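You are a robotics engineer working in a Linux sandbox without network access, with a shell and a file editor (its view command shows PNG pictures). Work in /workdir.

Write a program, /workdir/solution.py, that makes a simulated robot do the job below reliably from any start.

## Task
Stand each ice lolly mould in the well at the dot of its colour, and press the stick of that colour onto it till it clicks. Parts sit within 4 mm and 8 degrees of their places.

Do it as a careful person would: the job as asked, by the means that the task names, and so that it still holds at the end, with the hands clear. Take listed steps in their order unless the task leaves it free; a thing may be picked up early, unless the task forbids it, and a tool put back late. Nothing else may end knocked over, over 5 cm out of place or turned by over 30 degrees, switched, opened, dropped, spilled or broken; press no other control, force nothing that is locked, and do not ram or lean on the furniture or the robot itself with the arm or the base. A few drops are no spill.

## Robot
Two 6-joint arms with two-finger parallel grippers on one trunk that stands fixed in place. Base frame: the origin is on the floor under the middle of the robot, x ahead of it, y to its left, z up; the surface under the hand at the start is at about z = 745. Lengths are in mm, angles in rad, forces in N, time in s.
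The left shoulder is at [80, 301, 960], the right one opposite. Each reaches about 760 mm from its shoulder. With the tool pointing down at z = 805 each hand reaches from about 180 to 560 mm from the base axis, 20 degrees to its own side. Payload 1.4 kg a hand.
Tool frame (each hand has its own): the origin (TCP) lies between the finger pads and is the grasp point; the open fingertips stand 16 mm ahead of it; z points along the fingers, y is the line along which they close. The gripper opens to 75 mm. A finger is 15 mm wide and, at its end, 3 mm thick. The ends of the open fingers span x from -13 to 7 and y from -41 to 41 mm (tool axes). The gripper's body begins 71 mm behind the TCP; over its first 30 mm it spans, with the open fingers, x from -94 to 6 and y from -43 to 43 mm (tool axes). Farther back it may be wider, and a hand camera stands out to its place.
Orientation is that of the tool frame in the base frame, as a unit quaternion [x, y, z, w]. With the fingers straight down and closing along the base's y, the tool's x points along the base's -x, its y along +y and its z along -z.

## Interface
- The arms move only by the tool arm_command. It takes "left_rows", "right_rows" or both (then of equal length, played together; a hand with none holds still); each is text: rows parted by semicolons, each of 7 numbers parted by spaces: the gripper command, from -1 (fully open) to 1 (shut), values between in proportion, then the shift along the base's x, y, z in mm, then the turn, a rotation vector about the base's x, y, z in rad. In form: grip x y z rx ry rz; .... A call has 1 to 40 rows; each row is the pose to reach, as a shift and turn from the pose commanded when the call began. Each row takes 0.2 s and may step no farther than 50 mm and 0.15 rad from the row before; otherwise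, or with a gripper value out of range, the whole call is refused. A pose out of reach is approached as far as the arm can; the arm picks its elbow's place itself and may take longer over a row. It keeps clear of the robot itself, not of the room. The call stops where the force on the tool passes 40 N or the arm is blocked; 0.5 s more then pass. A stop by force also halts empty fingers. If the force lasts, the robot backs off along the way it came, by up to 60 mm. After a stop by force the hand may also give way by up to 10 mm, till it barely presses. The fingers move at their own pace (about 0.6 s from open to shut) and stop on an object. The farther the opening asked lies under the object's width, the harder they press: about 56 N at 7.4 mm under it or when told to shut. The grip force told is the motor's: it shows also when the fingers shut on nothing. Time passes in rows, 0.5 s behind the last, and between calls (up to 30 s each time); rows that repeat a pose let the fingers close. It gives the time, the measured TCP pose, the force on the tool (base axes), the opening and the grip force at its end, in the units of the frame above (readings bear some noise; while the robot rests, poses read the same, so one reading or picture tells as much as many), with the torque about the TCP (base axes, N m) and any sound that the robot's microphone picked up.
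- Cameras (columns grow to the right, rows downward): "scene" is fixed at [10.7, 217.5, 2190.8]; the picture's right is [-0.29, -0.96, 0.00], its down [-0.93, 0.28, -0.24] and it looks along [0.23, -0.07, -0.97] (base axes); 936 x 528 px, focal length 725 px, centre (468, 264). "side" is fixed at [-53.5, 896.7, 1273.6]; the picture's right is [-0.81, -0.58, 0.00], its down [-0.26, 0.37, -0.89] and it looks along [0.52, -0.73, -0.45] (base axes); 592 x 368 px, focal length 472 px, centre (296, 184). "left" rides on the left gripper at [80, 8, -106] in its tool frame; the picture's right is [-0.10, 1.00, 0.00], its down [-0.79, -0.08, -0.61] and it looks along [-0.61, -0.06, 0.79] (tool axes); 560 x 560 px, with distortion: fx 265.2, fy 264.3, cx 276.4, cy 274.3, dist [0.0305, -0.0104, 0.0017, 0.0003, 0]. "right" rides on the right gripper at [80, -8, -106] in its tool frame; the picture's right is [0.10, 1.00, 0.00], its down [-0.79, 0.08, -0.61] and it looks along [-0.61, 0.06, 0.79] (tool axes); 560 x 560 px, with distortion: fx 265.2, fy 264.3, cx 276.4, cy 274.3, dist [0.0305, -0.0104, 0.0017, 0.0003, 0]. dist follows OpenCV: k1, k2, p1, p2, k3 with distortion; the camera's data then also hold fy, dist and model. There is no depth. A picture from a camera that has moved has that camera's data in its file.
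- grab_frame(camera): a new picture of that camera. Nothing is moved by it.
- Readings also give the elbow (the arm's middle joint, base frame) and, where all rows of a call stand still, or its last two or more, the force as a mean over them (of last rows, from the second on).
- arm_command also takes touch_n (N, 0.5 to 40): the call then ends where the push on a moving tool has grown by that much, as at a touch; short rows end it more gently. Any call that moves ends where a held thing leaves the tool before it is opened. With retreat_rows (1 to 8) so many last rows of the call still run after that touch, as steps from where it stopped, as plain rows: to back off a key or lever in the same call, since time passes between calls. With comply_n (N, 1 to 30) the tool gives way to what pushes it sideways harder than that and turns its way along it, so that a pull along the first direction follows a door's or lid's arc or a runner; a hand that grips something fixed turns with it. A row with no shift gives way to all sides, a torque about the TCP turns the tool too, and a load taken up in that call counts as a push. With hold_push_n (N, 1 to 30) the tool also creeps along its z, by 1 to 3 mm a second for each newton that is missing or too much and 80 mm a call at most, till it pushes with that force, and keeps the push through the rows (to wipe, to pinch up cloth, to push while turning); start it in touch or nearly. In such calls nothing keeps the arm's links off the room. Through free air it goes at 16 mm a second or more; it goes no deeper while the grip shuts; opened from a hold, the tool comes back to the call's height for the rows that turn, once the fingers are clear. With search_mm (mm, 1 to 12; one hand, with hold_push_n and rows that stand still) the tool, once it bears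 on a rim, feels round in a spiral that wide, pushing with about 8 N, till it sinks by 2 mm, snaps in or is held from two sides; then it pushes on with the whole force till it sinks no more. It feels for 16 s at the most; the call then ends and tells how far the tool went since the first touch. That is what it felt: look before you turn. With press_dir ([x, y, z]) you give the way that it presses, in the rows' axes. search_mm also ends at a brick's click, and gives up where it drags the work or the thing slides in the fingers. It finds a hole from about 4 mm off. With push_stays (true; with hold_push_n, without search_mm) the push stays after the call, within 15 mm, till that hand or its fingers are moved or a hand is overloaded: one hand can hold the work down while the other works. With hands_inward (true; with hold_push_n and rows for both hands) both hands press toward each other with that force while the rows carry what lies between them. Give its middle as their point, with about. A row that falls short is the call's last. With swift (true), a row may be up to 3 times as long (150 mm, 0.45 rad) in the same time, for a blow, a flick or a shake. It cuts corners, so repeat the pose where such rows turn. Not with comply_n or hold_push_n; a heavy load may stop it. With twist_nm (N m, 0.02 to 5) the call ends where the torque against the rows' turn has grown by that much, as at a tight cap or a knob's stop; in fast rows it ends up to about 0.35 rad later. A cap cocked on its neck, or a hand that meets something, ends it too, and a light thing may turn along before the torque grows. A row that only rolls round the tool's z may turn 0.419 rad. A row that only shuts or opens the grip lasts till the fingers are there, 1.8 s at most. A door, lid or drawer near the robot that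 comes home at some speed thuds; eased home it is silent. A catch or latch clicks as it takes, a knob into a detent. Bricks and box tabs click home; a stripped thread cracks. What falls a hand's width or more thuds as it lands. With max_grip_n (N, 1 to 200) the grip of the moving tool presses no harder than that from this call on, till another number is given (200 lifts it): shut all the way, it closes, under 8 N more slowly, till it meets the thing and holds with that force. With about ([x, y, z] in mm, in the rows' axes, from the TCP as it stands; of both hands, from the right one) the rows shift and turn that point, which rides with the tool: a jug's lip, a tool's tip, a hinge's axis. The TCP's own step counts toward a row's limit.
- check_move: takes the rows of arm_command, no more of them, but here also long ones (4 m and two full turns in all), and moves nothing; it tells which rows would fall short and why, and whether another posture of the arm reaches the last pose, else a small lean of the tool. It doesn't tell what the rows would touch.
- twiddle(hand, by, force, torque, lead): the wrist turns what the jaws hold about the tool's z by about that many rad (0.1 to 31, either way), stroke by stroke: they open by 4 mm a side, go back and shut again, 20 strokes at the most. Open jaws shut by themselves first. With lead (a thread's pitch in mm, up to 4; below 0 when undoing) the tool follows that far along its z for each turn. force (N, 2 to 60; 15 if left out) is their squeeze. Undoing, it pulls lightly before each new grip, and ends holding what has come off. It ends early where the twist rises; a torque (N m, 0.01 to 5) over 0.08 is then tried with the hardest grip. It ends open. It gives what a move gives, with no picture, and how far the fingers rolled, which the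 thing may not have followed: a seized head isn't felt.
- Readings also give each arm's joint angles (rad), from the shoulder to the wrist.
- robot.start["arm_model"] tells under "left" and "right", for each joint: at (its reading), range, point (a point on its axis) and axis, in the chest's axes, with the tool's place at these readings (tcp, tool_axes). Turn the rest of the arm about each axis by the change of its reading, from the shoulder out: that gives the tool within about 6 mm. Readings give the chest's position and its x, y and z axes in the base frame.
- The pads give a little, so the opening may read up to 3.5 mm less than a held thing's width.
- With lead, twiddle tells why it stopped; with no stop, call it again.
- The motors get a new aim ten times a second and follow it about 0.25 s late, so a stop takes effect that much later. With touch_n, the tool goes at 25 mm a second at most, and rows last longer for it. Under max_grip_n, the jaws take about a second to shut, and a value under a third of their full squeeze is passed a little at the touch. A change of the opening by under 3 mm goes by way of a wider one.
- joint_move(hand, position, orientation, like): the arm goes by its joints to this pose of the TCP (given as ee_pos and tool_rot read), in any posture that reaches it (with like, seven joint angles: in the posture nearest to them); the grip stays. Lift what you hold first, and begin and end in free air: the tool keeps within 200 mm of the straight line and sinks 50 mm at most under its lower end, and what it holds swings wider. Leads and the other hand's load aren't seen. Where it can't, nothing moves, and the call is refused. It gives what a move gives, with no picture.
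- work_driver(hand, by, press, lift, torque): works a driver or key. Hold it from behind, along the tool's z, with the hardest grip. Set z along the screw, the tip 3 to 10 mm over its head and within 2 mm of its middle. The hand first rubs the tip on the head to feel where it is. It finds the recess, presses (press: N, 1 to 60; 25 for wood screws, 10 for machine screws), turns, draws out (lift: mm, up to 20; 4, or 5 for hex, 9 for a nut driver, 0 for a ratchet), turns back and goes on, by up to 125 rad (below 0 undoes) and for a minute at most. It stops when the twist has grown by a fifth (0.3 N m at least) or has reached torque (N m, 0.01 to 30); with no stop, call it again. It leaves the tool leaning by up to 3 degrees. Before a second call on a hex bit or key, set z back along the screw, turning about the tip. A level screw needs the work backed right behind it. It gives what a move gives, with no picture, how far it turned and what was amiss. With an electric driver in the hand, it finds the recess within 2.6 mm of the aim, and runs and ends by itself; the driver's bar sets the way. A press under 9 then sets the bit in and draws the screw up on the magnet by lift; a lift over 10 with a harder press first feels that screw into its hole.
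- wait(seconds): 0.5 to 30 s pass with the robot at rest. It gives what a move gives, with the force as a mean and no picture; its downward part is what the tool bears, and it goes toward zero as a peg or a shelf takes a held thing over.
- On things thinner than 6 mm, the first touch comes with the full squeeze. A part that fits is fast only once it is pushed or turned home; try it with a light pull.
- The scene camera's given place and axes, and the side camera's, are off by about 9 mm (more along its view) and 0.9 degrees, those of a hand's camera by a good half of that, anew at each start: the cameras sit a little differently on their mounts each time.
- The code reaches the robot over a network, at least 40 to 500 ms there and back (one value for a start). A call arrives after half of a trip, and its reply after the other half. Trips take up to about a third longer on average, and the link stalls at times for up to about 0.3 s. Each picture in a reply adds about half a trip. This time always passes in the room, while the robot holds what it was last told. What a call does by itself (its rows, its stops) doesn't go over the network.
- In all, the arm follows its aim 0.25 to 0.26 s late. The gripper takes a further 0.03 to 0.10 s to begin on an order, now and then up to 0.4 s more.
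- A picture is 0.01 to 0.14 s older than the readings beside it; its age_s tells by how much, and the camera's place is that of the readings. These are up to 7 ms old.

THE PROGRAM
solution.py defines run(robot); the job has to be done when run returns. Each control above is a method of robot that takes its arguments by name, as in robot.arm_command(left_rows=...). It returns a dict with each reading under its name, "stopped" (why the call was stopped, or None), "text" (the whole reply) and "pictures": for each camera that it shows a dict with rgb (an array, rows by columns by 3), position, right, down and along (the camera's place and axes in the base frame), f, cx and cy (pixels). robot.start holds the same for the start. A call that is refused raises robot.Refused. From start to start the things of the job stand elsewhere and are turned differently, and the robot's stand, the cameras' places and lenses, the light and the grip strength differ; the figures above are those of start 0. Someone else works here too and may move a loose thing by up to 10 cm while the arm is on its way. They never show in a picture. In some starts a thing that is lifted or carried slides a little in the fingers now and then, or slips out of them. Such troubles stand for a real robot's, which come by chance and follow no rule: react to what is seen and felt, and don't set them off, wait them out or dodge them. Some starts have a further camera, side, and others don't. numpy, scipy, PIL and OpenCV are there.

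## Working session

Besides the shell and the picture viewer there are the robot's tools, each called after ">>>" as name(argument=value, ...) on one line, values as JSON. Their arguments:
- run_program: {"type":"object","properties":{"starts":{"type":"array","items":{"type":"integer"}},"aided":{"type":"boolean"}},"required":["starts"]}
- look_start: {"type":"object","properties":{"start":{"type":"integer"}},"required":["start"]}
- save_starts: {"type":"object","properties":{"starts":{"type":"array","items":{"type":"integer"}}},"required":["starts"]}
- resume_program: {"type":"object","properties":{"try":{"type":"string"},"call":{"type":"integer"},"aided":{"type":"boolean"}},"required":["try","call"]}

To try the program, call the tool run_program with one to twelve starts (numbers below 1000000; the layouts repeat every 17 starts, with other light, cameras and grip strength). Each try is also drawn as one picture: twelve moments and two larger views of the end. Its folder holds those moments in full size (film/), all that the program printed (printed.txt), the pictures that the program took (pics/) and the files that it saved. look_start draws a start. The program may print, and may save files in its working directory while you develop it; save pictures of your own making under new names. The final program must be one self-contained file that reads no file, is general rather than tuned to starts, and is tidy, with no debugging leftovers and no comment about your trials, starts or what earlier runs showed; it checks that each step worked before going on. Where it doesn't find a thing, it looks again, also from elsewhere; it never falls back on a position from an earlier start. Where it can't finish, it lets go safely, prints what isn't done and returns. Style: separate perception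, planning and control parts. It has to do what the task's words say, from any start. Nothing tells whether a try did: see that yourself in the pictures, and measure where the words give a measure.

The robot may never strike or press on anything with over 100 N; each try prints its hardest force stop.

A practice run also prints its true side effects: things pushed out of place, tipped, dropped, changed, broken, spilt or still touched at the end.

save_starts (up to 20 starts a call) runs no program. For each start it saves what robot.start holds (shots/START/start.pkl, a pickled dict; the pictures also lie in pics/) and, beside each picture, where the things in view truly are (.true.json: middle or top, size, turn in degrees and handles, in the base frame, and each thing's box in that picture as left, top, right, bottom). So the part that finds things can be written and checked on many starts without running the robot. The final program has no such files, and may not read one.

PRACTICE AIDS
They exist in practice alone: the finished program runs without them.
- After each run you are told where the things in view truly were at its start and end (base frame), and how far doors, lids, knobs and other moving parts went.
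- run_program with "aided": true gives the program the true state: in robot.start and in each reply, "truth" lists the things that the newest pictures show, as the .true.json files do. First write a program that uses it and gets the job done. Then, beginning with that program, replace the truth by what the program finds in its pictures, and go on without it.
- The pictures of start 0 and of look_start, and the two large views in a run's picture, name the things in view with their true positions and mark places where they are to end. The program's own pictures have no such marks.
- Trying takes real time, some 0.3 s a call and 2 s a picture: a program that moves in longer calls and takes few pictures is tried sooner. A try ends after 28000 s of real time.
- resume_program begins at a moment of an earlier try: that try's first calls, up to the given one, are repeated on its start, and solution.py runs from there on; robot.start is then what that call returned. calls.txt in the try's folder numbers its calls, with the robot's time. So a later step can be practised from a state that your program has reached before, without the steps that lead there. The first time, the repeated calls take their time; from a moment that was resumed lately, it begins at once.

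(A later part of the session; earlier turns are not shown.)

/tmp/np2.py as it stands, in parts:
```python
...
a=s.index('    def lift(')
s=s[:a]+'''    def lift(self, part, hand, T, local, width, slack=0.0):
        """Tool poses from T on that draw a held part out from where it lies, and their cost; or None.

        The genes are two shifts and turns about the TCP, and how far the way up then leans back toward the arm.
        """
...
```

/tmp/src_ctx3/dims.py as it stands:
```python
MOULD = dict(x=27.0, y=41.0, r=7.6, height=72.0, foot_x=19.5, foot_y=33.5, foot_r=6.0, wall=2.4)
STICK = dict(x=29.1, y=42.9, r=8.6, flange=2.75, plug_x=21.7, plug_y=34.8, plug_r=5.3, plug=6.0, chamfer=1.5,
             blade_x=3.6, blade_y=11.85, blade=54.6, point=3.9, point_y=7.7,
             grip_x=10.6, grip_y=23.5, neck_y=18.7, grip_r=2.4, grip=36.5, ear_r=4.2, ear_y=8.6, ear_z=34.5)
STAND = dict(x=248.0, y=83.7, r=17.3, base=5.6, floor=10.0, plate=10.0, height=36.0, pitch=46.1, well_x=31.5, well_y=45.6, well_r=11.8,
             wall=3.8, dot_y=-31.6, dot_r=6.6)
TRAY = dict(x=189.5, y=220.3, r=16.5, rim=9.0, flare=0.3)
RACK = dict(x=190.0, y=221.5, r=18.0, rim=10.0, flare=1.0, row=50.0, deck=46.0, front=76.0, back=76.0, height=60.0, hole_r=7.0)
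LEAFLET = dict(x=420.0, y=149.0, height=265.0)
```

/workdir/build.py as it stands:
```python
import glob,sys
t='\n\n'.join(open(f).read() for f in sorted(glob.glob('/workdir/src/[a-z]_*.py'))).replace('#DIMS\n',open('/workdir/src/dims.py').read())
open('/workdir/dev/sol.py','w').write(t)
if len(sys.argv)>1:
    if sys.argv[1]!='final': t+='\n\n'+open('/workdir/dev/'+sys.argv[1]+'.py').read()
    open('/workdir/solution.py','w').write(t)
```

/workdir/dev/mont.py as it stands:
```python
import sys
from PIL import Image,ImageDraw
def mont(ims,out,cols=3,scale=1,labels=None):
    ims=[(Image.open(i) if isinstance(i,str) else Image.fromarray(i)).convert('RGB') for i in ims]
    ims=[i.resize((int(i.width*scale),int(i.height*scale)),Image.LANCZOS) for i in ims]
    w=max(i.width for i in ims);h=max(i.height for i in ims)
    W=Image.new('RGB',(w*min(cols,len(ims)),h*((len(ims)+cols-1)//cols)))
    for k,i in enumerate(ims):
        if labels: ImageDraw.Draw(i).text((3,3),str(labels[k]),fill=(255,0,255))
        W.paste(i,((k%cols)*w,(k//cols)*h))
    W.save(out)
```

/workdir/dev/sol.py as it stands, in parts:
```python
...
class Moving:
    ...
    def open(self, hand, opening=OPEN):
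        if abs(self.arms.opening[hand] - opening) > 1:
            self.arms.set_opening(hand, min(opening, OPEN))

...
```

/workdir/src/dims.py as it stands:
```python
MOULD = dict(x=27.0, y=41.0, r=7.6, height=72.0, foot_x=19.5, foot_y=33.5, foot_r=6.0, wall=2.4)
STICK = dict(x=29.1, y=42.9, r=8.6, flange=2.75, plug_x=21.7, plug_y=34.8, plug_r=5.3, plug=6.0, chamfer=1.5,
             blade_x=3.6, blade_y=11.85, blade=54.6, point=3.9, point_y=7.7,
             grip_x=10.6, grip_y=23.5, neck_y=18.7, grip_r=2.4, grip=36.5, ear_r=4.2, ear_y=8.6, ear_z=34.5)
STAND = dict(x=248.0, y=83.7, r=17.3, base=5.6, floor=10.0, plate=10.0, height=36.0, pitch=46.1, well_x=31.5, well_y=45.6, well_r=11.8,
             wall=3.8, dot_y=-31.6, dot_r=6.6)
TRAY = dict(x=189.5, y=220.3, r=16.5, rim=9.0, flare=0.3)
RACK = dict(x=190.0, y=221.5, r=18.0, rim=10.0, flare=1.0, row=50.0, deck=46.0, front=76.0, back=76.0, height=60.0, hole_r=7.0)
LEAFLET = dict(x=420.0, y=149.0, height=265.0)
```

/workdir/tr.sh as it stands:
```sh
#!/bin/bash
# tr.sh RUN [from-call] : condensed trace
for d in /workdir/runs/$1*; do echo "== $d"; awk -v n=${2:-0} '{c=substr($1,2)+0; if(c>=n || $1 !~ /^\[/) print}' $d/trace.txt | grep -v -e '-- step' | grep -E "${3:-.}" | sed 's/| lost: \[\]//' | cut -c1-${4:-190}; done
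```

>>> resume_program(try="025_start4", call=407, aided=true)

```text
start 4: the program ran to its end; ended at 866 s after 32 calls; force stops 0; side effects: none; picture: runs/028_start4/film.png
truly, at the start (base frame, mm): white lolly stand middle [487.0, 71.0, 763.0], turned 97.0 degrees; red lolly mould middle [561.0, 364.0, 785.0], turned -86.0 degrees; orange lolly mould middle [426.0, 449.0, 781.0], turned -9.0 degrees; yellow lolly mould middle [545.0, 259.0, 785.0], turned -85.0 degrees; green lolly mould middle [464.0, 228.0, 781.0], turned 91.0 degrees; blue lolly mould middle [357.0, 342.0, 781.0], turned 91.0 degrees; red lolly stick middle [461.0, -175.0, 802.0], turned -90.0 degrees; orange lolly stick middle [789.0, -245.0, 762.0], turned -19.0 degrees; yellow lolly stick middle [333.0, -374.0, 762.0], turned -140.0 degrees; green lolly stick middle [420.0, -98.0, 768.0], turned -155.0 degrees; blue lolly stick middle [561.0, -150.0, 802.0], turned -90.0 degrees; teal tray middle [511.0, 335.0, 751.0], turned -90.0 degrees; grey tray middle [511.0, -175.0, 775.0], turned -90.0 degrees
truly, at the end (base frame, mm): white lolly stand middle [487.0, 71.0, 763.0], turned 97.0 degrees; red lolly mould middle [498.0, -20.0, 791.0], turned -83.0 degrees; orange lolly mould middle [492.0, 26.0, 791.0], turned -82.0 degrees; yellow lolly mould middle [487.0, 71.0, 791.0], turned -83.0 degrees; green lolly mould middle [482.0, 117.0, 791.0], turned 98.0 degrees; blue lolly mould middle [476.0, 162.0, 791.0], turned 98.0 degrees; red lolly stick middle [499.0, -20.0, 818.0], turned -83.0 degrees; orange lolly stick middle [716.0, -251.0, 762.0], turned -65.0 degrees; yellow lolly stick middle [488.0, 71.0, 819.0], turned -82.0 degrees; green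 lolly stick middle [482.0, 117.0, 818.0], turned 98.0 degrees; blue lolly stick middle [477.0, 162.0, 819.0], turned 98.0 degrees
5 None [] [('blue lolly mould', [475.0, 163.0, 791.0], 1), ('blue lolly stick', [475.0, 164.0, 820.0], 4)]
6 None [] [('blue lolly mould', [475.0, 163.0, 791.0], 1), ('blue lolly stick', [475.0, 164.0, 820.0], 4)]
8 snap ['heard: snap'] [('blue lolly mould', [475.0, 163.0, 791.0], 1), ('blue lolly stick', [476.0, 163.0, 819.0], 4)]
11 None [] [('blue lolly mould', [476.0, 163.0, 791.0], 1), ('blue lolly stick', [476.0, 163.0, 819.0], 3)]
14 None [] [('blue lolly mould', [476.0, 163.0, 791.0], 1), ('blue lolly stick', [476.0, 163.0, 819.0], 3)]
18 None [] [('blue lolly mould', [476.0, 163.0, 791.0], 1), ('blue lolly stick', [476.0, 163.0, 819.0], 3)]
23 None [] [('blue lolly mould', [476.0, 162.0, 791.0], 1), ('blue lolly stick', [476.0, 163.0, 818.0], 2)]
29 None [] [('blue lolly mould', [476.0, 162.0, 791.0], 1), ('blue lolly stick', [476.0, 163.0, 818.0], 2)]
35 None [] [('blue lolly mould', [476.0, 162.0, 791.0], 1), ('blue lolly stick', [476.0, 163.0, 819.0], 1)]
Not done: orange stick
```

```bash
cd /workdir; ./tr.sh 028_start4 0 . 170 | tail -24; grep -h -B3 -A6 "snap" runs/02[4-6]_*/trace.txt | grep -A1 snap | grep push | awk '{print $5}' | sort -n | uniq -c; grep -h "HOME.*stick" runs/026_*/trace.txt | awk '{print $NF, $(NF-2)}' | sort | uniq -c
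```

```text
== /workdir/runs/028_start4
[407 t818 r0] resumed ('/workdir/runs/025_start4/ck407.pkl', 407)
[407 t818 r0] SEAT blue stick left tooltilt 15
[407 t818 r1]   vantage right[ 534.7 -125.8  920. ]
[410 t827 r22]   look left blue mould:True 0.8mm 0.1d; blue stick:True 1.2mm 3.4d; relerr [-2.3 -0.1  1. ] 
[411 t827 r28]   look right blue mould:None 1.6mm 0.2d; blue stick:None 1.4mm 0.2d; relerr [-2.3 -0.1  0. ] 
[412 t830 r33]    push 5 F [-2.2  0.5  2.7] off [3.5 2.4 0.9]
[414 t832 r37]    push 6 F [-0.6  0.3  5.5] off [3.5 2.2 0.8]
[416 t834 r43]   !! None snap
[416 t834 r43]    push 8 F [-1.4  0.8  7.2] off [3.5 1.3 1. ]
[418 t836 r47]    push 11 F [ 0.4 -0.1 11. ] off [3.4 1.2 1.3]
[420 t838 r52]    push 14 F [-0.1  0.8 14.6] off [3.4 0.7 1.9]
[422 t839 r56]    push 18 F [-0.7  1.  19.4] off [3.9 0.3 2.2]
[424 t841 r61]    push 23 F [-1.1 -0.1 24.1] off [ 5.7 -1.1  2.7]
[426 t843 r67]    push 29 F [-0.3  0.1 29.1] off [ 8.9 -6.4  3.9]
[428 t845 r73]   !! stopped in row 5 (left hand): the arm was blocked; the commanded pose is now the measured one None
[428 t845 r73]    push 35 F [-0.4  0.2  6.4] off [2.4 0.3 3. ]
[433 t850 r84]   look left blue mould:True 0.8mm 1.2d; blue stick:True 0.9mm 1.6d 
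[434 t850 r87]   look right blue mould:None 0.7mm 0.8d; blue stick:True 1.0mm 0.9d 
[434 t850 r87]   HOME blue stick [0.3 0.4 1. ] true [477.0, 162.0, 819.0] tilt 0
[439 t866 r100] END cpu 4 rss 207 ['orange stick']
      1 8
     90 11
      1 14
     16 0 818.0]
     11 0 819.0]
      3 1 819.0]
```

```bash
cd /workdir; python3 build.py final; cmp solution.py dev/final_027.py && echo same
```

```text
same
```

>>> run_program(starts=[48,49,50,51,52,53,54])

```text
start 48: the program ran to its end; ended at 1166 s after 474 calls; force stops 0; side effects: none; picture: runs/029_start48/film.png
truly, at the start (base frame, mm): white lolly stand middle [531.0, 238.0, 763.0], turned -75.0 degrees; red lolly mould middle [547.0, 523.0, 785.0], turned 131.0 degrees; orange lolly mould middle [470.0, 508.0, 785.0], turned -136.0 degrees; yellow lolly mould middle [596.0, 444.0, 785.0], turned 4.0 degrees; green lolly mould middle [396.0, 339.0, 781.0], turned 156.0 degrees; blue lolly mould middle [457.0, 420.0, 785.0], turned 117.0 degrees; red lolly stick middle [461.0, -25.0, 802.0], turned -90.0 degrees; orange lolly stick middle [527.0, -87.0, 766.0], turned 26.0 degrees; yellow lolly stick middle [406.0, -283.0, 762.0], turned 61.0 degrees; green lolly stick middle [391.0, 35.0, 762.0], turned 4.0 degrees; blue lolly stick middle [632.0, -48.0, 762.0], turned 165.0 degrees; teal tray middle [511.0, 485.0, 751.0], turned -90.0 degrees
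truly, at the end (base frame, mm): white lolly stand middle [531.0, 238.0, 763.0], turned -75.0 degrees; red lolly mould middle [509.0, 327.0, 791.0], turned 106.0 degrees; orange lolly mould middle [520.0, 283.0, 791.0], turned -74.0 degrees; yellow lolly mould middle [532.0, 239.0, 791.0], turned -73.0 degrees; green lolly mould middle [543.0, 194.0, 791.0], turned 105.0 degrees; blue lolly mould middle [555.0, 149.0, 791.0], turned 105.0 degrees; red lolly stick middle [509.0, 327.0, 818.0], turned -74.0 degrees; orange lolly stick middle [521.0, 283.0, 819.0], turned 106.0 degrees; yellow lolly stick middle [532.0, 239.0, 819.0], turned -73.0 degrees; green lolly stick middle [543.0, 194.0, 818.0], turned 106.0 degrees; blue lolly stick middle [555.0, 149.0, 819.0], turned -74.0 degrees; teal tray middle [511.0, 485.0, 751.0], turned -90.0 degrees
truly, parts that move: brown carton back bottom flap turns from 90 (shut) to 0 (open) degrees: 0 at the start, 0 to 0 on the way, 0 at the end; brown carton left bottom flap turns from 90 (shut) to 0 (open) degrees: 0 at the start, 0 to 0 on the way, 0 at the end; brown carton front bottom flap turns from 90 (shut) to 0 (open) degrees: 0 at the start, 0 to 0 on the way, 0 at the end
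Trouble: the blue stick slipped out of the fingers
All five moulds stand in their wells, with their sticks clicked on.

start 49: the program ran to its end; ended at 1179 s after 514 calls; force stops 0; side effects: none; picture: runs/029_start49/film.png
truly, at the start (base frame, mm): white lolly stand middle [515.0, 185.0, 763.0], turned -82.0 degrees; red lolly mould middle [552.0, 508.0, 785.0], turned -145.0 degrees; orange lolly mould middle [306.0, 480.0, 781.0], turned -89.0 degrees; yellow lolly mould middle [561.0, 406.0, 785.0], turned -88.0 degrees; green lolly mould middle [477.0, 424.0, 785.0], turned -172.0 degrees; blue lolly mould middle [477.0, 592.0, 781.0], turned 69.0 degrees; red lolly stick middle [461.0, -75.0, 802.0], turned -90.0 degrees; orange lolly stick middle [786.0, -64.0, 762.0], turned 3.0 degrees; yellow lolly stick middle [434.0, -153.0, 802.0], turned 58.0 degrees; green lolly stick middle [480.0, 136.0, 779.0], turned -30.0 degrees; blue lolly stick middle [532.0, -17.0, 766.0], turned -7.0 degrees; teal tray middle [511.0, 435.0, 751.0], turned -90.0 degrees; grey tray middle [511.0, -75.0, 775.0], turned -90.0 degrees
truly, at the end (base frame, mm): white lolly stand middle [515.0, 185.0, 763.0], turned -82.0 degrees; red lolly mould middle [502.0, 276.0, 791.0], turned -81.0 degrees; orange lolly mould middle [509.0, 230.0, 791.0], turned -81.0 degrees; yellow lolly mould middle [515.0, 185.0, 791.0], turned -81.0 degrees; green lolly mould middle [521.0, 139.0, 791.0], turned 98.0 degrees; blue lolly mould middle [529.0, 94.0, 791.0], turned 99.0 degrees; red lolly stick middle [503.0, 276.0, 819.0], turned -81.0 degrees; orange lolly stick middle [509.0, 230.0, 818.0], turned -81.0 degrees; yellow lolly stick middle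 [516.0, 185.0, 819.0], turned -80.0 degrees; green lolly stick middle [522.0, 139.0, 819.0], turned -82.0 degrees; blue lolly stick middle [529.0, 94.0, 819.0], turned -80.0 degrees; teal tray middle [511.0, 435.0, 751.0], turned -90.0 degrees
All five moulds stand in their wells, with their sticks clicked on.

start 50: the program ran to its end; ended at 1225 s after 575 calls; force stops 0; side effects: none; picture: runs/029_start50/film.png
truly, at the start (base frame, mm): white lolly stand middle [518.0, 236.0, 763.0], turned -90.0 degrees; red lolly mould middle [561.0, 514.0, 785.0], turned -86.0 degrees; orange lolly mould middle [515.0, 652.0, 781.0], turned 141.0 degrees; yellow lolly mould middle [544.0, 452.0, 785.0], turned 113.0 degrees; green lolly mould middle [373.0, 291.0, 781.0], turned -71.0 degrees; blue lolly mould middle [339.0, 491.0, 781.0], turned 13.0 degrees; red lolly stick middle [435.0, -36.0, 764.0], turned -46.0 degrees; orange lolly stick middle [592.0, -77.0, 764.0], turned 133.0 degrees; yellow lolly stick middle [421.0, -116.0, 767.0], turned -92.0 degrees; green lolly stick middle [503.0, 169.0, 800.0], turned 158.0 degrees; blue lolly stick middle [604.0, 31.0, 764.0], turned -154.0 degrees; teal tray middle [511.0, 485.0, 751.0], turned -90.0 degrees
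truly, at the end (base frame, mm): white lolly stand middle [518.0, 236.0, 763.0], turned -90.0 degrees; red lolly mould middle [519.0, 328.0, 791.0], turned -90.0 degrees; orange lolly mould middle [519.0, 282.0, 791.0], turned 91.0 degrees; yellow lolly mould middle [518.0, 236.0, 791.0], turned 90.0 degrees; green lolly mould middle [518.0, 190.0, 791.0], turned -90.0 degrees; blue lolly mould middle [518.0, 144.0, 791.0], turned -90.0 degrees; red lolly stick middle [519.0, 328.0, 819.0], turned 89.0 degrees; orange lolly stick middle [519.0, 282.0, 819.0], turned -89.0 degrees; yellow lolly stick middle [519.0, 236.0, 819.0], turned 90.0 degrees; green lolly stick middle [518.0, 190.0, 819.0], turned -90.0 degrees; blue lolly stick middle [519.0, 144.0, 819.0], turned 90.0 degrees; teal tray middle [511.0, 485.0, 751.0], turned -90.0 degrees
Trouble: the red stick isn't seen where it was
All five moulds stand in their wells, with their sticks clicked on.

start 51: the program ran to its end; ended at 891 s after 394 calls; force stops 0; side effects: none; picture: runs/029_start51/film.png
truly, at the start (base frame, mm): white lolly stand middle [525.0, 227.0, 763.0], turned -82.0 degrees; red lolly mould middle [561.0, 514.0, 785.0], turned -86.0 degrees; orange lolly mould middle [355.0, 552.0, 781.0], turned -132.0 degrees; yellow lolly mould middle [561.0, 456.0, 785.0], turned -88.0 degrees; green lolly mould middle [379.0, 317.0, 781.0], turned -61.0 degrees; blue lolly mould middle [337.0, 402.0, 781.0], turned 46.0 degrees; red lolly stick middle [436.0, 26.0, 766.0], turned -74.0 degrees; orange lolly stick middle [567.0, -48.0, 802.0], turned -90.0 degrees; yellow lolly stick middle [429.0, -72.0, 773.0], turned 84.0 degrees; green lolly stick middle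 [336.0, -22.0, 762.0], turned 79.0 degrees; blue lolly stick middle [568.0, 2.0, 802.0], turned -90.0 degrees; teal tray middle [511.0, 485.0, 751.0], turned -90.0 degrees
truly, at the end (base frame, mm): white lolly stand middle [525.0, 227.0, 763.0], turned -82.0 degrees; red lolly mould middle [512.0, 317.0, 791.0], turned -82.0 degrees; orange lolly mould middle [519.0, 272.0, 791.0], turned -81.0 degrees; yellow lolly mould middle [526.0, 227.0, 791.0], turned -81.0 degrees; green lolly mould middle [532.0, 181.0, 791.0], turned -81.0 degrees; blue lolly mould middle [538.0, 135.0, 791.0], turned 99.0 degrees; red lolly stick middle [513.0, 317.0, 818.0], turned -81.0 degrees; orange lolly stick middle [519.0, 272.0, 819.0], turned -81.0 degrees; yellow lolly stick middle [526.0, 227.0, 818.0], turned 98.0 degrees; green lolly stick middle [532.0, 181.0, 819.0], turned -81.0 degrees; blue lolly stick middle [539.0, 136.0, 818.0], turned -81.0 degrees; teal tray middle [511.0, 485.0, 751.0], turned -90.0 degrees
All five moulds stand in their wells, with their sticks clicked on.

start 52: the program ran to its end; ended at 1068 s after 446 calls; force stops 0; side effects: none; picture: runs/029_start52/film.png
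truly, at the start (base frame, mm): white lolly stand middle [514.0, 223.0, 763.0], turned -50.0 degrees; red lolly mould middle [537.0, 520.0, 785.0], turned 178.0 degrees; orange lolly mould middle [432.0, 657.0, 781.0], turned 13.0 degrees; yellow lolly mould middle [577.0, 429.0, 785.0], turned 79.0 degrees; green lolly mould middle [435.0, 431.0, 785.0], turned -137.0 degrees; blue lolly mould middle [365.0, 524.0, 781.0], turned -33.0 degrees; red lolly stick middle [420.0, -50.0, 764.0], turned 1.0 degrees; orange lolly stick middle [588.0, -84.0, 766.0], turned -61.0 degrees; yellow lolly stick middle [587.0, -149.0, 762.0], turned 176.0 degrees; green lolly stick middle [420.0, 36.0, 766.0], turned 124.0 degrees; blue lolly stick middle [561.0, 0.0, 802.0], turned -90.0 degrees; teal tray middle [516.0, 468.0, 751.0], turned -90.0 degrees; grey tray middle [511.0, -25.0, 775.0], turned -90.0 degrees
truly, at the end (base frame, mm): white lolly stand middle [514.0, 223.0, 763.0], turned -50.0 degrees; red lolly mould middle [455.0, 293.0, 791.0], turned 131.0 degrees; orange lolly mould middle [485.0, 258.0, 791.0], turned -50.0 degrees; yellow lolly mould middle [514.0, 223.0, 791.0], turned 131.0 degrees; green lolly mould middle [544.0, 188.0, 791.0], turned -48.0 degrees; blue lolly mould middle [574.0, 153.0, 791.0], turned -50.0 degrees; red lolly stick middle [455.0, 293.0, 819.0], turned -48.0 degrees; orange lolly stick middle [484.0, 258.0, 819.0], turned -50.0 degrees; yellow lolly stick middle [514.0, 223.0, 819.0], turned -50.0 degrees; green lolly stick middle [544.0, 188.0, 819.0], turned 133.0 degrees; blue lolly stick middle [574.0, 153.0, 818.0], turned -50.0 degrees; teal tray middle [516.0, 468.0, 751.0], turned -90.0 degrees
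Trouble: the orange stick isn't seen where it was expected
Trouble: the orange stick has turned in the fingers
Trouble: the red stick isn't seen where it was
All five moulds stand in their wells, with their sticks clicked on.

start 53: the program ran to its end; ended at 1172 s after 478 calls; force stops 0; side effects: none; picture: runs/029_start53/film.png
truly, at the start (base frame, mm): white lolly stand middle [500.0, -12.0, 763.0], turned -115.0 degrees; red lolly mould middle [551.0, 282.0, 785.0], turned 80.0 degrees; orange lolly mould middle [529.0, 422.0, 781.0], turned 79.0 degrees; yellow lolly mould middle [561.0, 206.0, 785.0], turned -88.0 degrees; green lolly mould middle [344.0, 154.0, 781.0], turned -27.0 degrees; blue lolly mould middle [492.0, 291.0, 785.0], turned 93.0 degrees; red lolly stick middle [326.0, -312.0, 757.0], turned 180.0 degrees; orange lolly stick middle [610.0, -542.0, 762.0], turned 96.0 degrees; yellow lolly stick middle [505.0, -345.0, 771.0], turned -138.0 degrees; green lolly stick middle [363.0, -292.0, 762.0], turned 104.0 degrees; blue lolly stick middle [561.0, -250.0, 802.0], turned -90.0 degrees; grey tray middle [511.0, -275.0, 775.0], turned -90.0 degrees; teal tray middle [511.0, 235.0, 751.0], turned -90.0 degrees
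truly, at the end (base frame, mm): white lolly stand middle [500.0, -12.0, 763.0], turned -115.0 degrees; red lolly mould middle [539.0, 71.0, 791.0], turned 65.0 degrees; orange lolly mould middle [519.0, 30.0, 791.0], turned 65.0 degrees; yellow lolly mould middle [500.0, -12.0, 791.0], turned -112.0 degrees; green lolly mould middle [480.0, -54.0, 791.0], turned -116.0 degrees; blue lolly mould middle [461.0, -96.0, 791.0], turned 65.0 degrees; red lolly stick middle [539.0, 71.0, 818.0], turned 65.0 degrees; orange lolly stick middle [519.0, 30.0, 819.0], turned 66.0 degrees; yellow lolly stick middle [488.0, -305.0, 773.0], turned -136.0 degrees; green lolly stick middle [480.0, -54.0, 818.0], turned -116.0 degrees; blue lolly stick middle [461.0, -96.0, 818.0], turned -114.0 degrees
Trouble: the yellow stick isn't seen where it was
Trouble: the yellow stick isn't seen where it was
Trouble: the yellow stick has caught on the rack
Not done: yellow stick

start 54: the program ran to its end; ended at 804 s after 411 calls; force stops 0; side effects: none; picture: runs/029_start54/film.png
truly, at the start (base frame, mm): white lolly stand middle [486.0, 231.0, 763.0], turned 177.0 degrees; red lolly mould middle [574.0, 509.0, 785.0], turned 177.0 degrees; orange lolly mould middle [334.0, 498.0, 781.0], turned -107.0 degrees; yellow lolly mould middle [565.0, 452.0, 785.0], turned 169.0 degrees; green lolly mould middle [436.0, 372.0, 785.0], turned 55.0 degrees; blue lolly mould middle [481.0, 441.0, 785.0], turned -97.0 degrees; red lolly stick middle [459.0, -84.0, 802.0], turned -95.0 degrees; orange lolly stick middle [602.0, -92.0, 766.0], turned 40.0 degrees; yellow lolly stick middle [412.0, -110.0, 766.0], turned -172.0 degrees; green lolly stick middle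 [575.0, 119.0, 762.0], turned 34.0 degrees; blue lolly stick middle [555.0, 23.0, 762.0], turned -160.0 degrees; grey tray middle [508.0, -88.0, 775.0], turned -94.0 degrees; teal tray middle [511.0, 435.0, 751.0], turned -90.0 degrees
truly, at the end (base frame, mm): white lolly stand middle [486.0, 231.0, 763.0], turned 177.0 degrees; red lolly mould middle [578.0, 227.0, 791.0], turned 177.0 degrees; orange lolly mould middle [532.0, 229.0, 791.0], turned -2.0 degrees; yellow lolly mould middle [485.0, 231.0, 791.0], turned 177.0 degrees; green lolly mould middle [439.0, 234.0, 791.0], turned -2.0 degrees; blue lolly mould middle [394.0, 236.0, 791.0], turned 179.0 degrees; red lolly stick middle [578.0, 228.0, 819.0], turned -3.0 degrees; orange lolly stick middle [532.0, 229.0, 819.0], turned 179.0 degrees; yellow lolly stick middle [485.0, 232.0, 818.0], turned -2.0 degrees; green lolly stick middle [440.0, 233.0, 819.0], turned 178.0 degrees; blue lolly stick middle [394.0, 236.0, 818.0], turned 180.0 degrees; teal tray middle [511.0, 435.0, 751.0], turned -90.0 degrees
Trouble: the yellow stick has turned in the fingers
All five moulds stand in their wells, with their sticks clicked on.
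```

```bash
cd /workdir; cmp solution.py dev/final_027.py && echo same; cat runs/029_start53/printed.txt; ls runs/029_start53/pics/*.png | tail -70 | xargs -n1 basename | tr '\n' ' '; tail -130 runs/029_start53/calls.txt | awk '{printf "%s:%s:%s ", $1,$2,substr($4,1,1)}'
```

```text
same
Trouble: the yellow stick isn't seen where it was
Trouble: the yellow stick isn't seen where it was
Trouble: the yellow stick has caught on the rack
Not done: yellow stick
301_left.png 303_right.png 304_left.png 320_right.png 322_left.png 326_right.png 328_right.png 331_right.png 333_right.png 335_right.png 340_left.png 342_left.png 350_left.png 355_left.png 356_right.png 358_left.png 359_right.png 372_left.png 373_right.png 377_right.png 379_right.png 387_right.png 391_right.png 392_left.png 394_right.png 395_left.png 413_right.png 414_left.png 419_right.png 421_scene.png 422_side.png 424_left.png 428_right.png 432_right.png 435_right.png 437_right.png 440_left.png 446_scene.png 447_side.png 450_left.png 452_right.png 457_right.png 460_right.png 463_right.png 466_right.png 472_right.png 476_right.png 479_left.png 480_scene.png 482_left.png 490_scene.png 491_side.png 494_right.png 496_scene.png 497_side.png 499_left.png 501_right.png 504_scene.png 505_side.png 507_right.png 509_right.png 511_right.png 513_scene.png 514_side.png 516_right.png 519_left.png 521_left.png 524_scene.png 525_side.png 527_left.png 349:725.8:a 350:726.0:g 351:726.5:g 352:728.2:a 353:729.5:a 354:730.8:a 355:732.5:a 356:734.2:a 357:735.9:a 358:737.6:a 359:739.4:a 360:741.1:a 361:742.8:a 362:744.5:a 363:746.2:a 364:748.0:a 365:749.5:a 366:750.6:a 367:752.9:a 368:753.1:g 369:753.7:g 370:762.3:a 371:765.4:a 372:770.0:a 373:770.2:g 374:774.3:a 375:774.5:g 376:775.1:g 377:782.5:a 378:782.7:g 379:789.5:a 380:793.5:a 381:794.8:a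 382:794.9:g 383:815.8:a 384:819.6:a 385:819.8:g 386:824.2:a 387:825.3:a 388:825.5:g 389:831.9:a 390:832.1:g 391:837.9:a 392:841.6:a 393:841.8:g 394:847.7:a 395:851.6:a 396:856.5:a 397:861.0:a 398:861.2:g 399:861.7:g 400:870.9:a 401:872.6:a 402:872.8:g 403:879.3:a 404:879.4:g 405:917.8:a 406:919.3:a 407:925.4:a 408:925.6:g 409:930.5:a 410:931.6:a 411:931.8:g 412:937.2:a 413:939.2:a 414:939.4:g 415:940.9:a 416:943.3:a 417:943.5:g 418:945.0:a 419:946.3:a 420:947.6:a 421:948.9:a 422:950.7:a 423:950.9:g 424:970.5:a 425:972.2:a 426:972.4:g 427:978.2:a 428:982.5:a 429:982.7:g 430:983.2:g 431:986.9:a 432:987.2:g 433:996.4:a 434:997.7:a 435:998.8:a 436:1001.1:a 437:1008.5:a 438:1013.4:a 439:1016.5:a 440:1016.7:g 441:1017.3:g 442:1023.2:a 443:1024.3:a 444:1024.5:g 445:1030.7:a 446:1030.9:g 447:1031.4:g 448:1038.9:a 449:1039.1:g 450:1044.5:a 451:1044.7:g 452:1080.3:a 453:1084.1:a 454:1084.3:g 455:1084.8:g 456:1090.3:a 457:1090.5:g 458:1098.7:a 459:1098.9:g 460:1103.9:a 461:1104.1:g 462:1122.2:a 463:1122.3:g 464:1122.8:g 465:1128.2:a 466:1128.4:g 467:1138.3:a 468:1139.6:a 469:1139.8:g 470:1146.3:a 471:1146.5:g 472:1153.5:a 473:1157.1:a 474:1157.3:g 475:1157.8:g 476:1164.4:a 477:1164.6:g 478:1171.6:a 
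```

View /workdir/runs/029_start53/film.png

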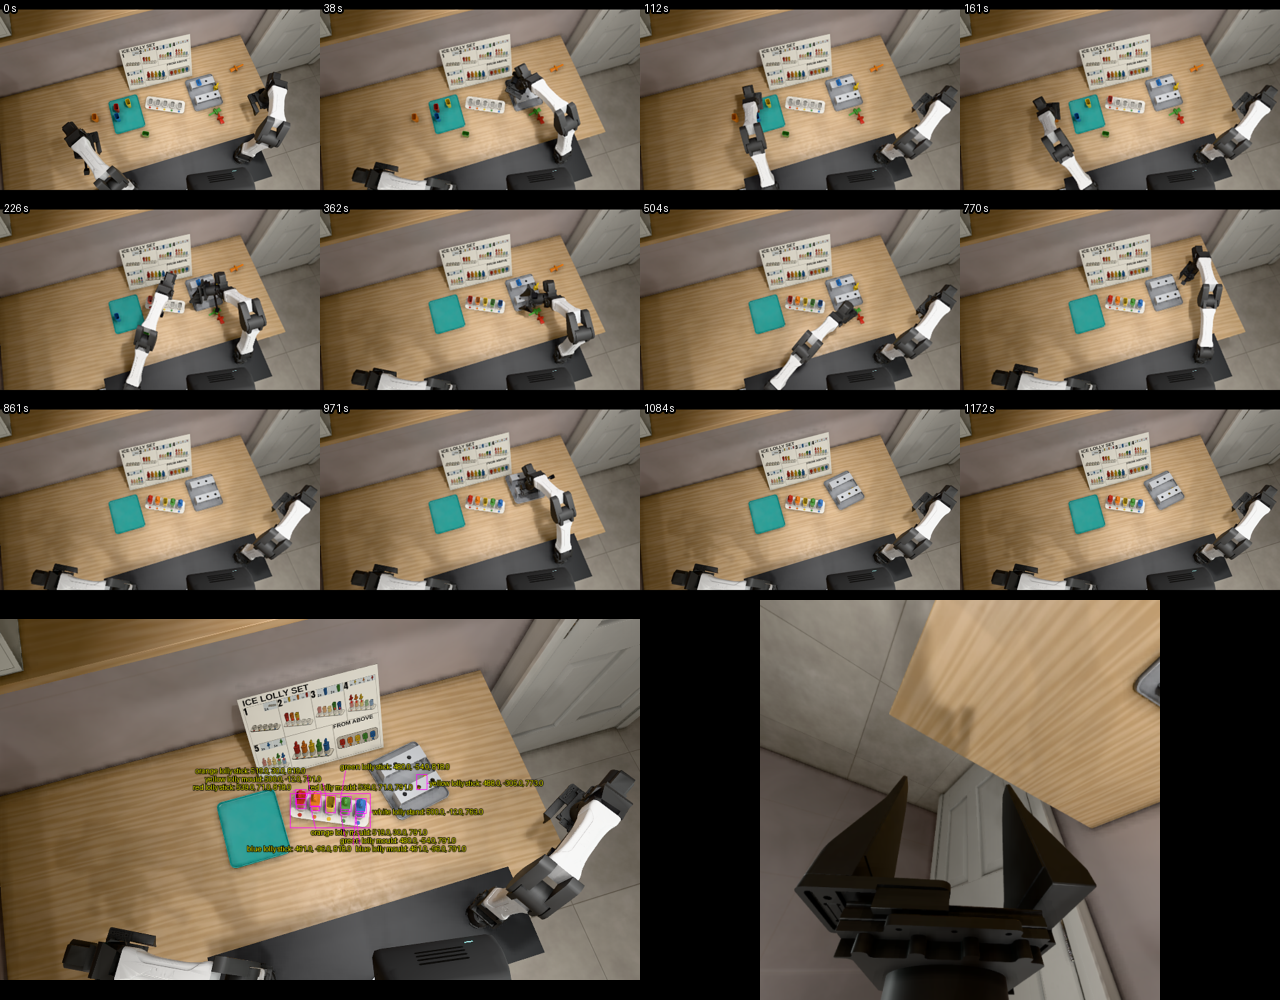

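```bash
cd /workdir; rm -f v/a.png; ls runs/029_start53/pics/*.png | xargs -n1 basename | tr '\n' ' ' | cut -c1-2500; python3 - <<'E'
import sys,glob
sys.path.insert(0,'dev')
from mont import mont
import numpy as np
from PIL import Image
ns=[419,424,428,432,435,437,440,450,452,457,460,463,466,472,476,479,482,494,499,501]
fs=[glob.glob(f'runs/029_start53/pics/{n}_*.png')[0] for n in ns]
mont([np.array(Image.open(f).convert('RGB'))[120:460,110:450] for f in fs],'v/a.png',5,labels=ns)
E
```

```text
000_left.png 000_right.png 000_scene.png 000_side.png 004_scene.png 005_side.png 008_left.png 010_left.png 013_left.png 015_left.png 019_right.png 022_right.png 024_right.png 027_right.png 030_scene.png 031_side.png 034_right.png 037_right.png 041_left.png 044_left.png 053_left.png 059_left.png 060_right.png 062_left.png 063_right.png 071_left.png 072_right.png 078_left.png 080_left.png 085_left.png 090_left.png 091_right.png 094_left.png 095_right.png 101_left.png 102_right.png 108_left.png 110_left.png 119_left.png 123_left.png 124_right.png 126_left.png 127_right.png 136_left.png 137_right.png 141_right.png 143_right.png 147_right.png 152_right.png 153_left.png 155_right.png 156_left.png 164_right.png 165_left.png 170_left.png 172_left.png 180_left.png 184_left.png 185_right.png 188_left.png 189_right.png 194_left.png 195_right.png 200_right.png 202_right.png 206_right.png 209_right.png 212_right.png 216_left.png 218_left.png 227_left.png 232_right.png 234_right.png 244_right.png 248_right.png 249_left.png 251_right.png 252_left.png 264_right.png 265_left.png 270_left.png 272_left.png 276_left.png 278_left.png 280_left.png 283_right.png 285_right.png 295_right.png 300_right.png 301_left.png 303_right.png 304_left.png 320_right.png 322_left.png 326_right.png 328_right.png 331_right.png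 333_right.png 335_right.png 340_left.png 342_left.png 350_left.png 355_left.png 356_right.png 358_left.png 359_right.png 372_left.png 373_right.png 377_right.png 379_right.png 387_right.png 391_right.png 392_left.png 394_right.png 395_left.png 413_right.png 414_left.png 419_right.png 421_scene.png 422_side.png 424_left.png 428_right.png 432_right.png 435_right.png 437_right.png 440_left.png 446_scene.png 447_side.png 450_left.png 452_right.png 457_right.png 460_right.png 463_right.png 466_right.png 472_right.png 476_right.png 479_left.png 480_scene.png 482_left.png 490_scene.png 491_side.png 494_right.png 496_scene.png 497_side.png 499_left.png 501_right.png 504_scene.png 505_side.png 507_right.png 509_right.png 511_right.png 513_scene.png 514_side.png 516_right.png 519_left.png 521_left.png 524_scene.png 525_side.png 527_left.png 
```

View /workdir/v/a.png

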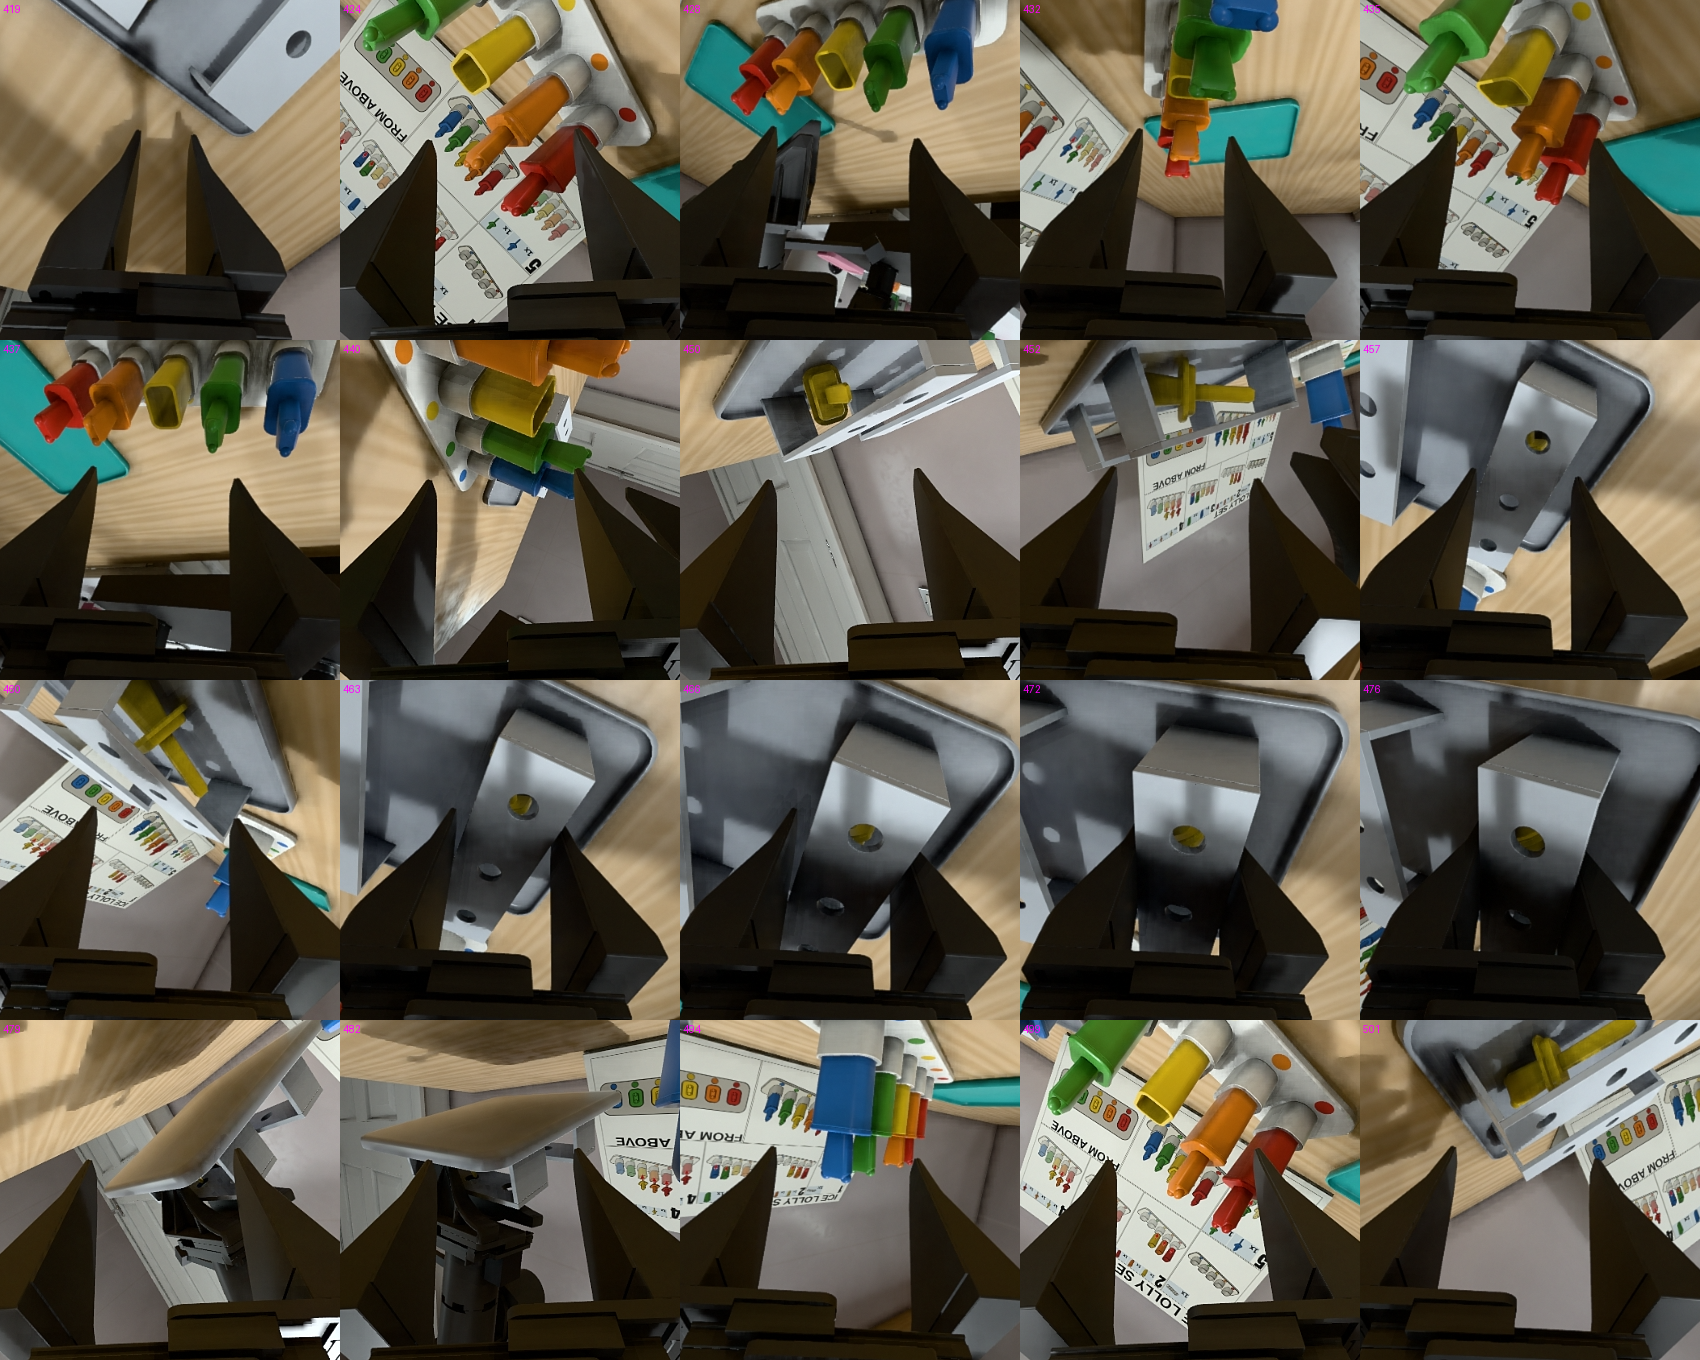

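```bash
cd /workdir; rm -f v/a.png; ls runs/029_start53/film; python3 - <<'E'
import sys,glob
sys.path.insert(0,'dev')
from mont import mont
import numpy as np,cv2
from PIL import Image
d='runs/029_start53/'
fs=sorted(glob.glob(d+'film/*.png'));ims=[];L=[]
for f in [fs[0],fs[4],fs[5],fs[6],fs[7],fs[8],fs[10]]:
    a=np.array(Image.open(f).convert('RGB'));s=a.shape[1]/936
    ims.append(cv2.resize(a[int(170*s):int(360*s),int(510*s):int(700*s)],(400,400),interpolation=cv2.INTER_CUBIC));L.append(f.split('/')[-1])
for n in (200,202,206,209,212,270,272,276,278,280,326,328,377):
    f=glob.glob(d+f'pics/{n}_*.png')[0];ims.append(np.array(Image.open(f).convert('RGB'))[40:440,80:480]);L.append(n)
mont(ims,'v/a.png',5,scale=.85,labels=L)
E
```

```text
00_0s.png
01_38s.png
02_112s.png
03_161s.png
04_226s.png
05_362s.png
06_504s.png
07_770s.png
08_861s.png
09_971s.png
10_1084s.png
11_1172s.png
```

View /workdir/v/a.png

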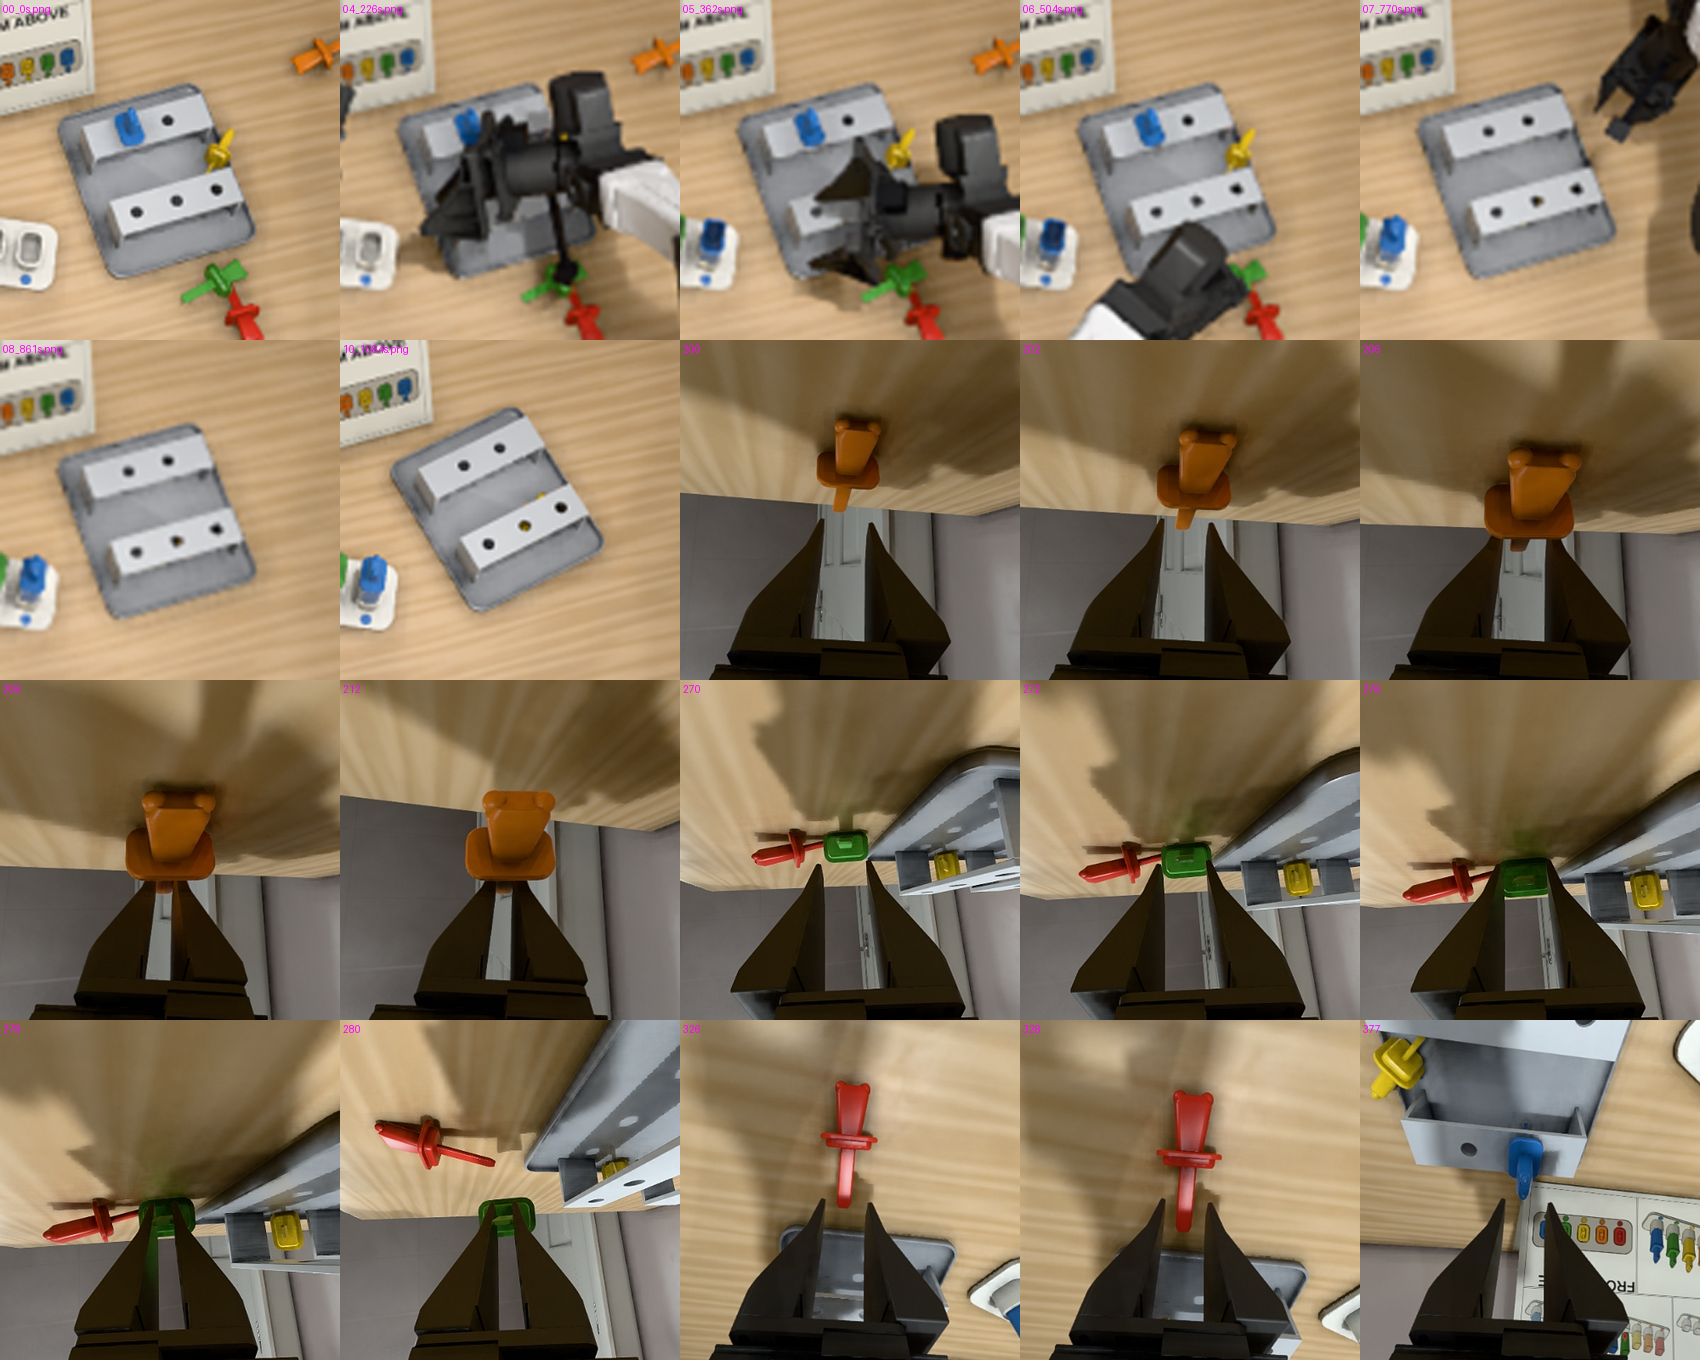

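```bash
cd /workdir; rm -f v/a.png; python3 - <<'E'
import sys,glob
sys.path.insert(0,'dev')
from mont import mont
import numpy as np,cv2
from PIL import Image
d='runs/029_start53/'
ims=[];L=[]
for n in (377,379,387,391,392,394,395,413,414,419,422,447):
    f=glob.glob(d+f'pics/{n}_*.png')[0];ims.append(np.array(Image.open(f).convert('RGB'))[:,:560]);L.append(n)
mont(ims,'v/a.png',4,scale=.75,labels=L)
E
sed -n 335,376p runs/029_start53/calls.txt | tr '\n' ';'
```

```text
335 699.3 s grab_frame;336 701.7 s arm_command;337 703.0 s arm_command;338 704.3 s arm_command;339 705.8 s arm_command;340 707.1 s arm_command;341 708.2 s arm_command;342 710.9 s arm_command;343 711.1 s grab_frame;344 713.9 s arm_command;345 719.0 s arm_command;346 722.1 s arm_command;347 722.3 s grab_frame;348 722.9 s grab_frame;349 725.8 s arm_command;350 726.0 s grab_frame;351 726.5 s grab_frame;352 728.2 s arm_command;353 729.5 s arm_command;354 730.8 s arm_command;355 732.5 s arm_command;356 734.2 s arm_command;357 735.9 s arm_command;358 737.6 s arm_command;359 739.4 s arm_command;360 741.1 s arm_command;361 742.8 s arm_command;362 744.5 s arm_command;363 746.2 s arm_command;364 748.0 s arm_command;365 749.5 s arm_command;366 750.6 s arm_command;367 752.9 s arm_command;368 753.1 s grab_frame;369 753.7 s grab_frame;370 762.3 s arm_command;371 765.4 s arm_command;372 770.0 s arm_command;373 770.2 s grab_frame;374 774.3 s arm_command;375 774.5 s grab_frame;376 775.1 s grab_frame;
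```

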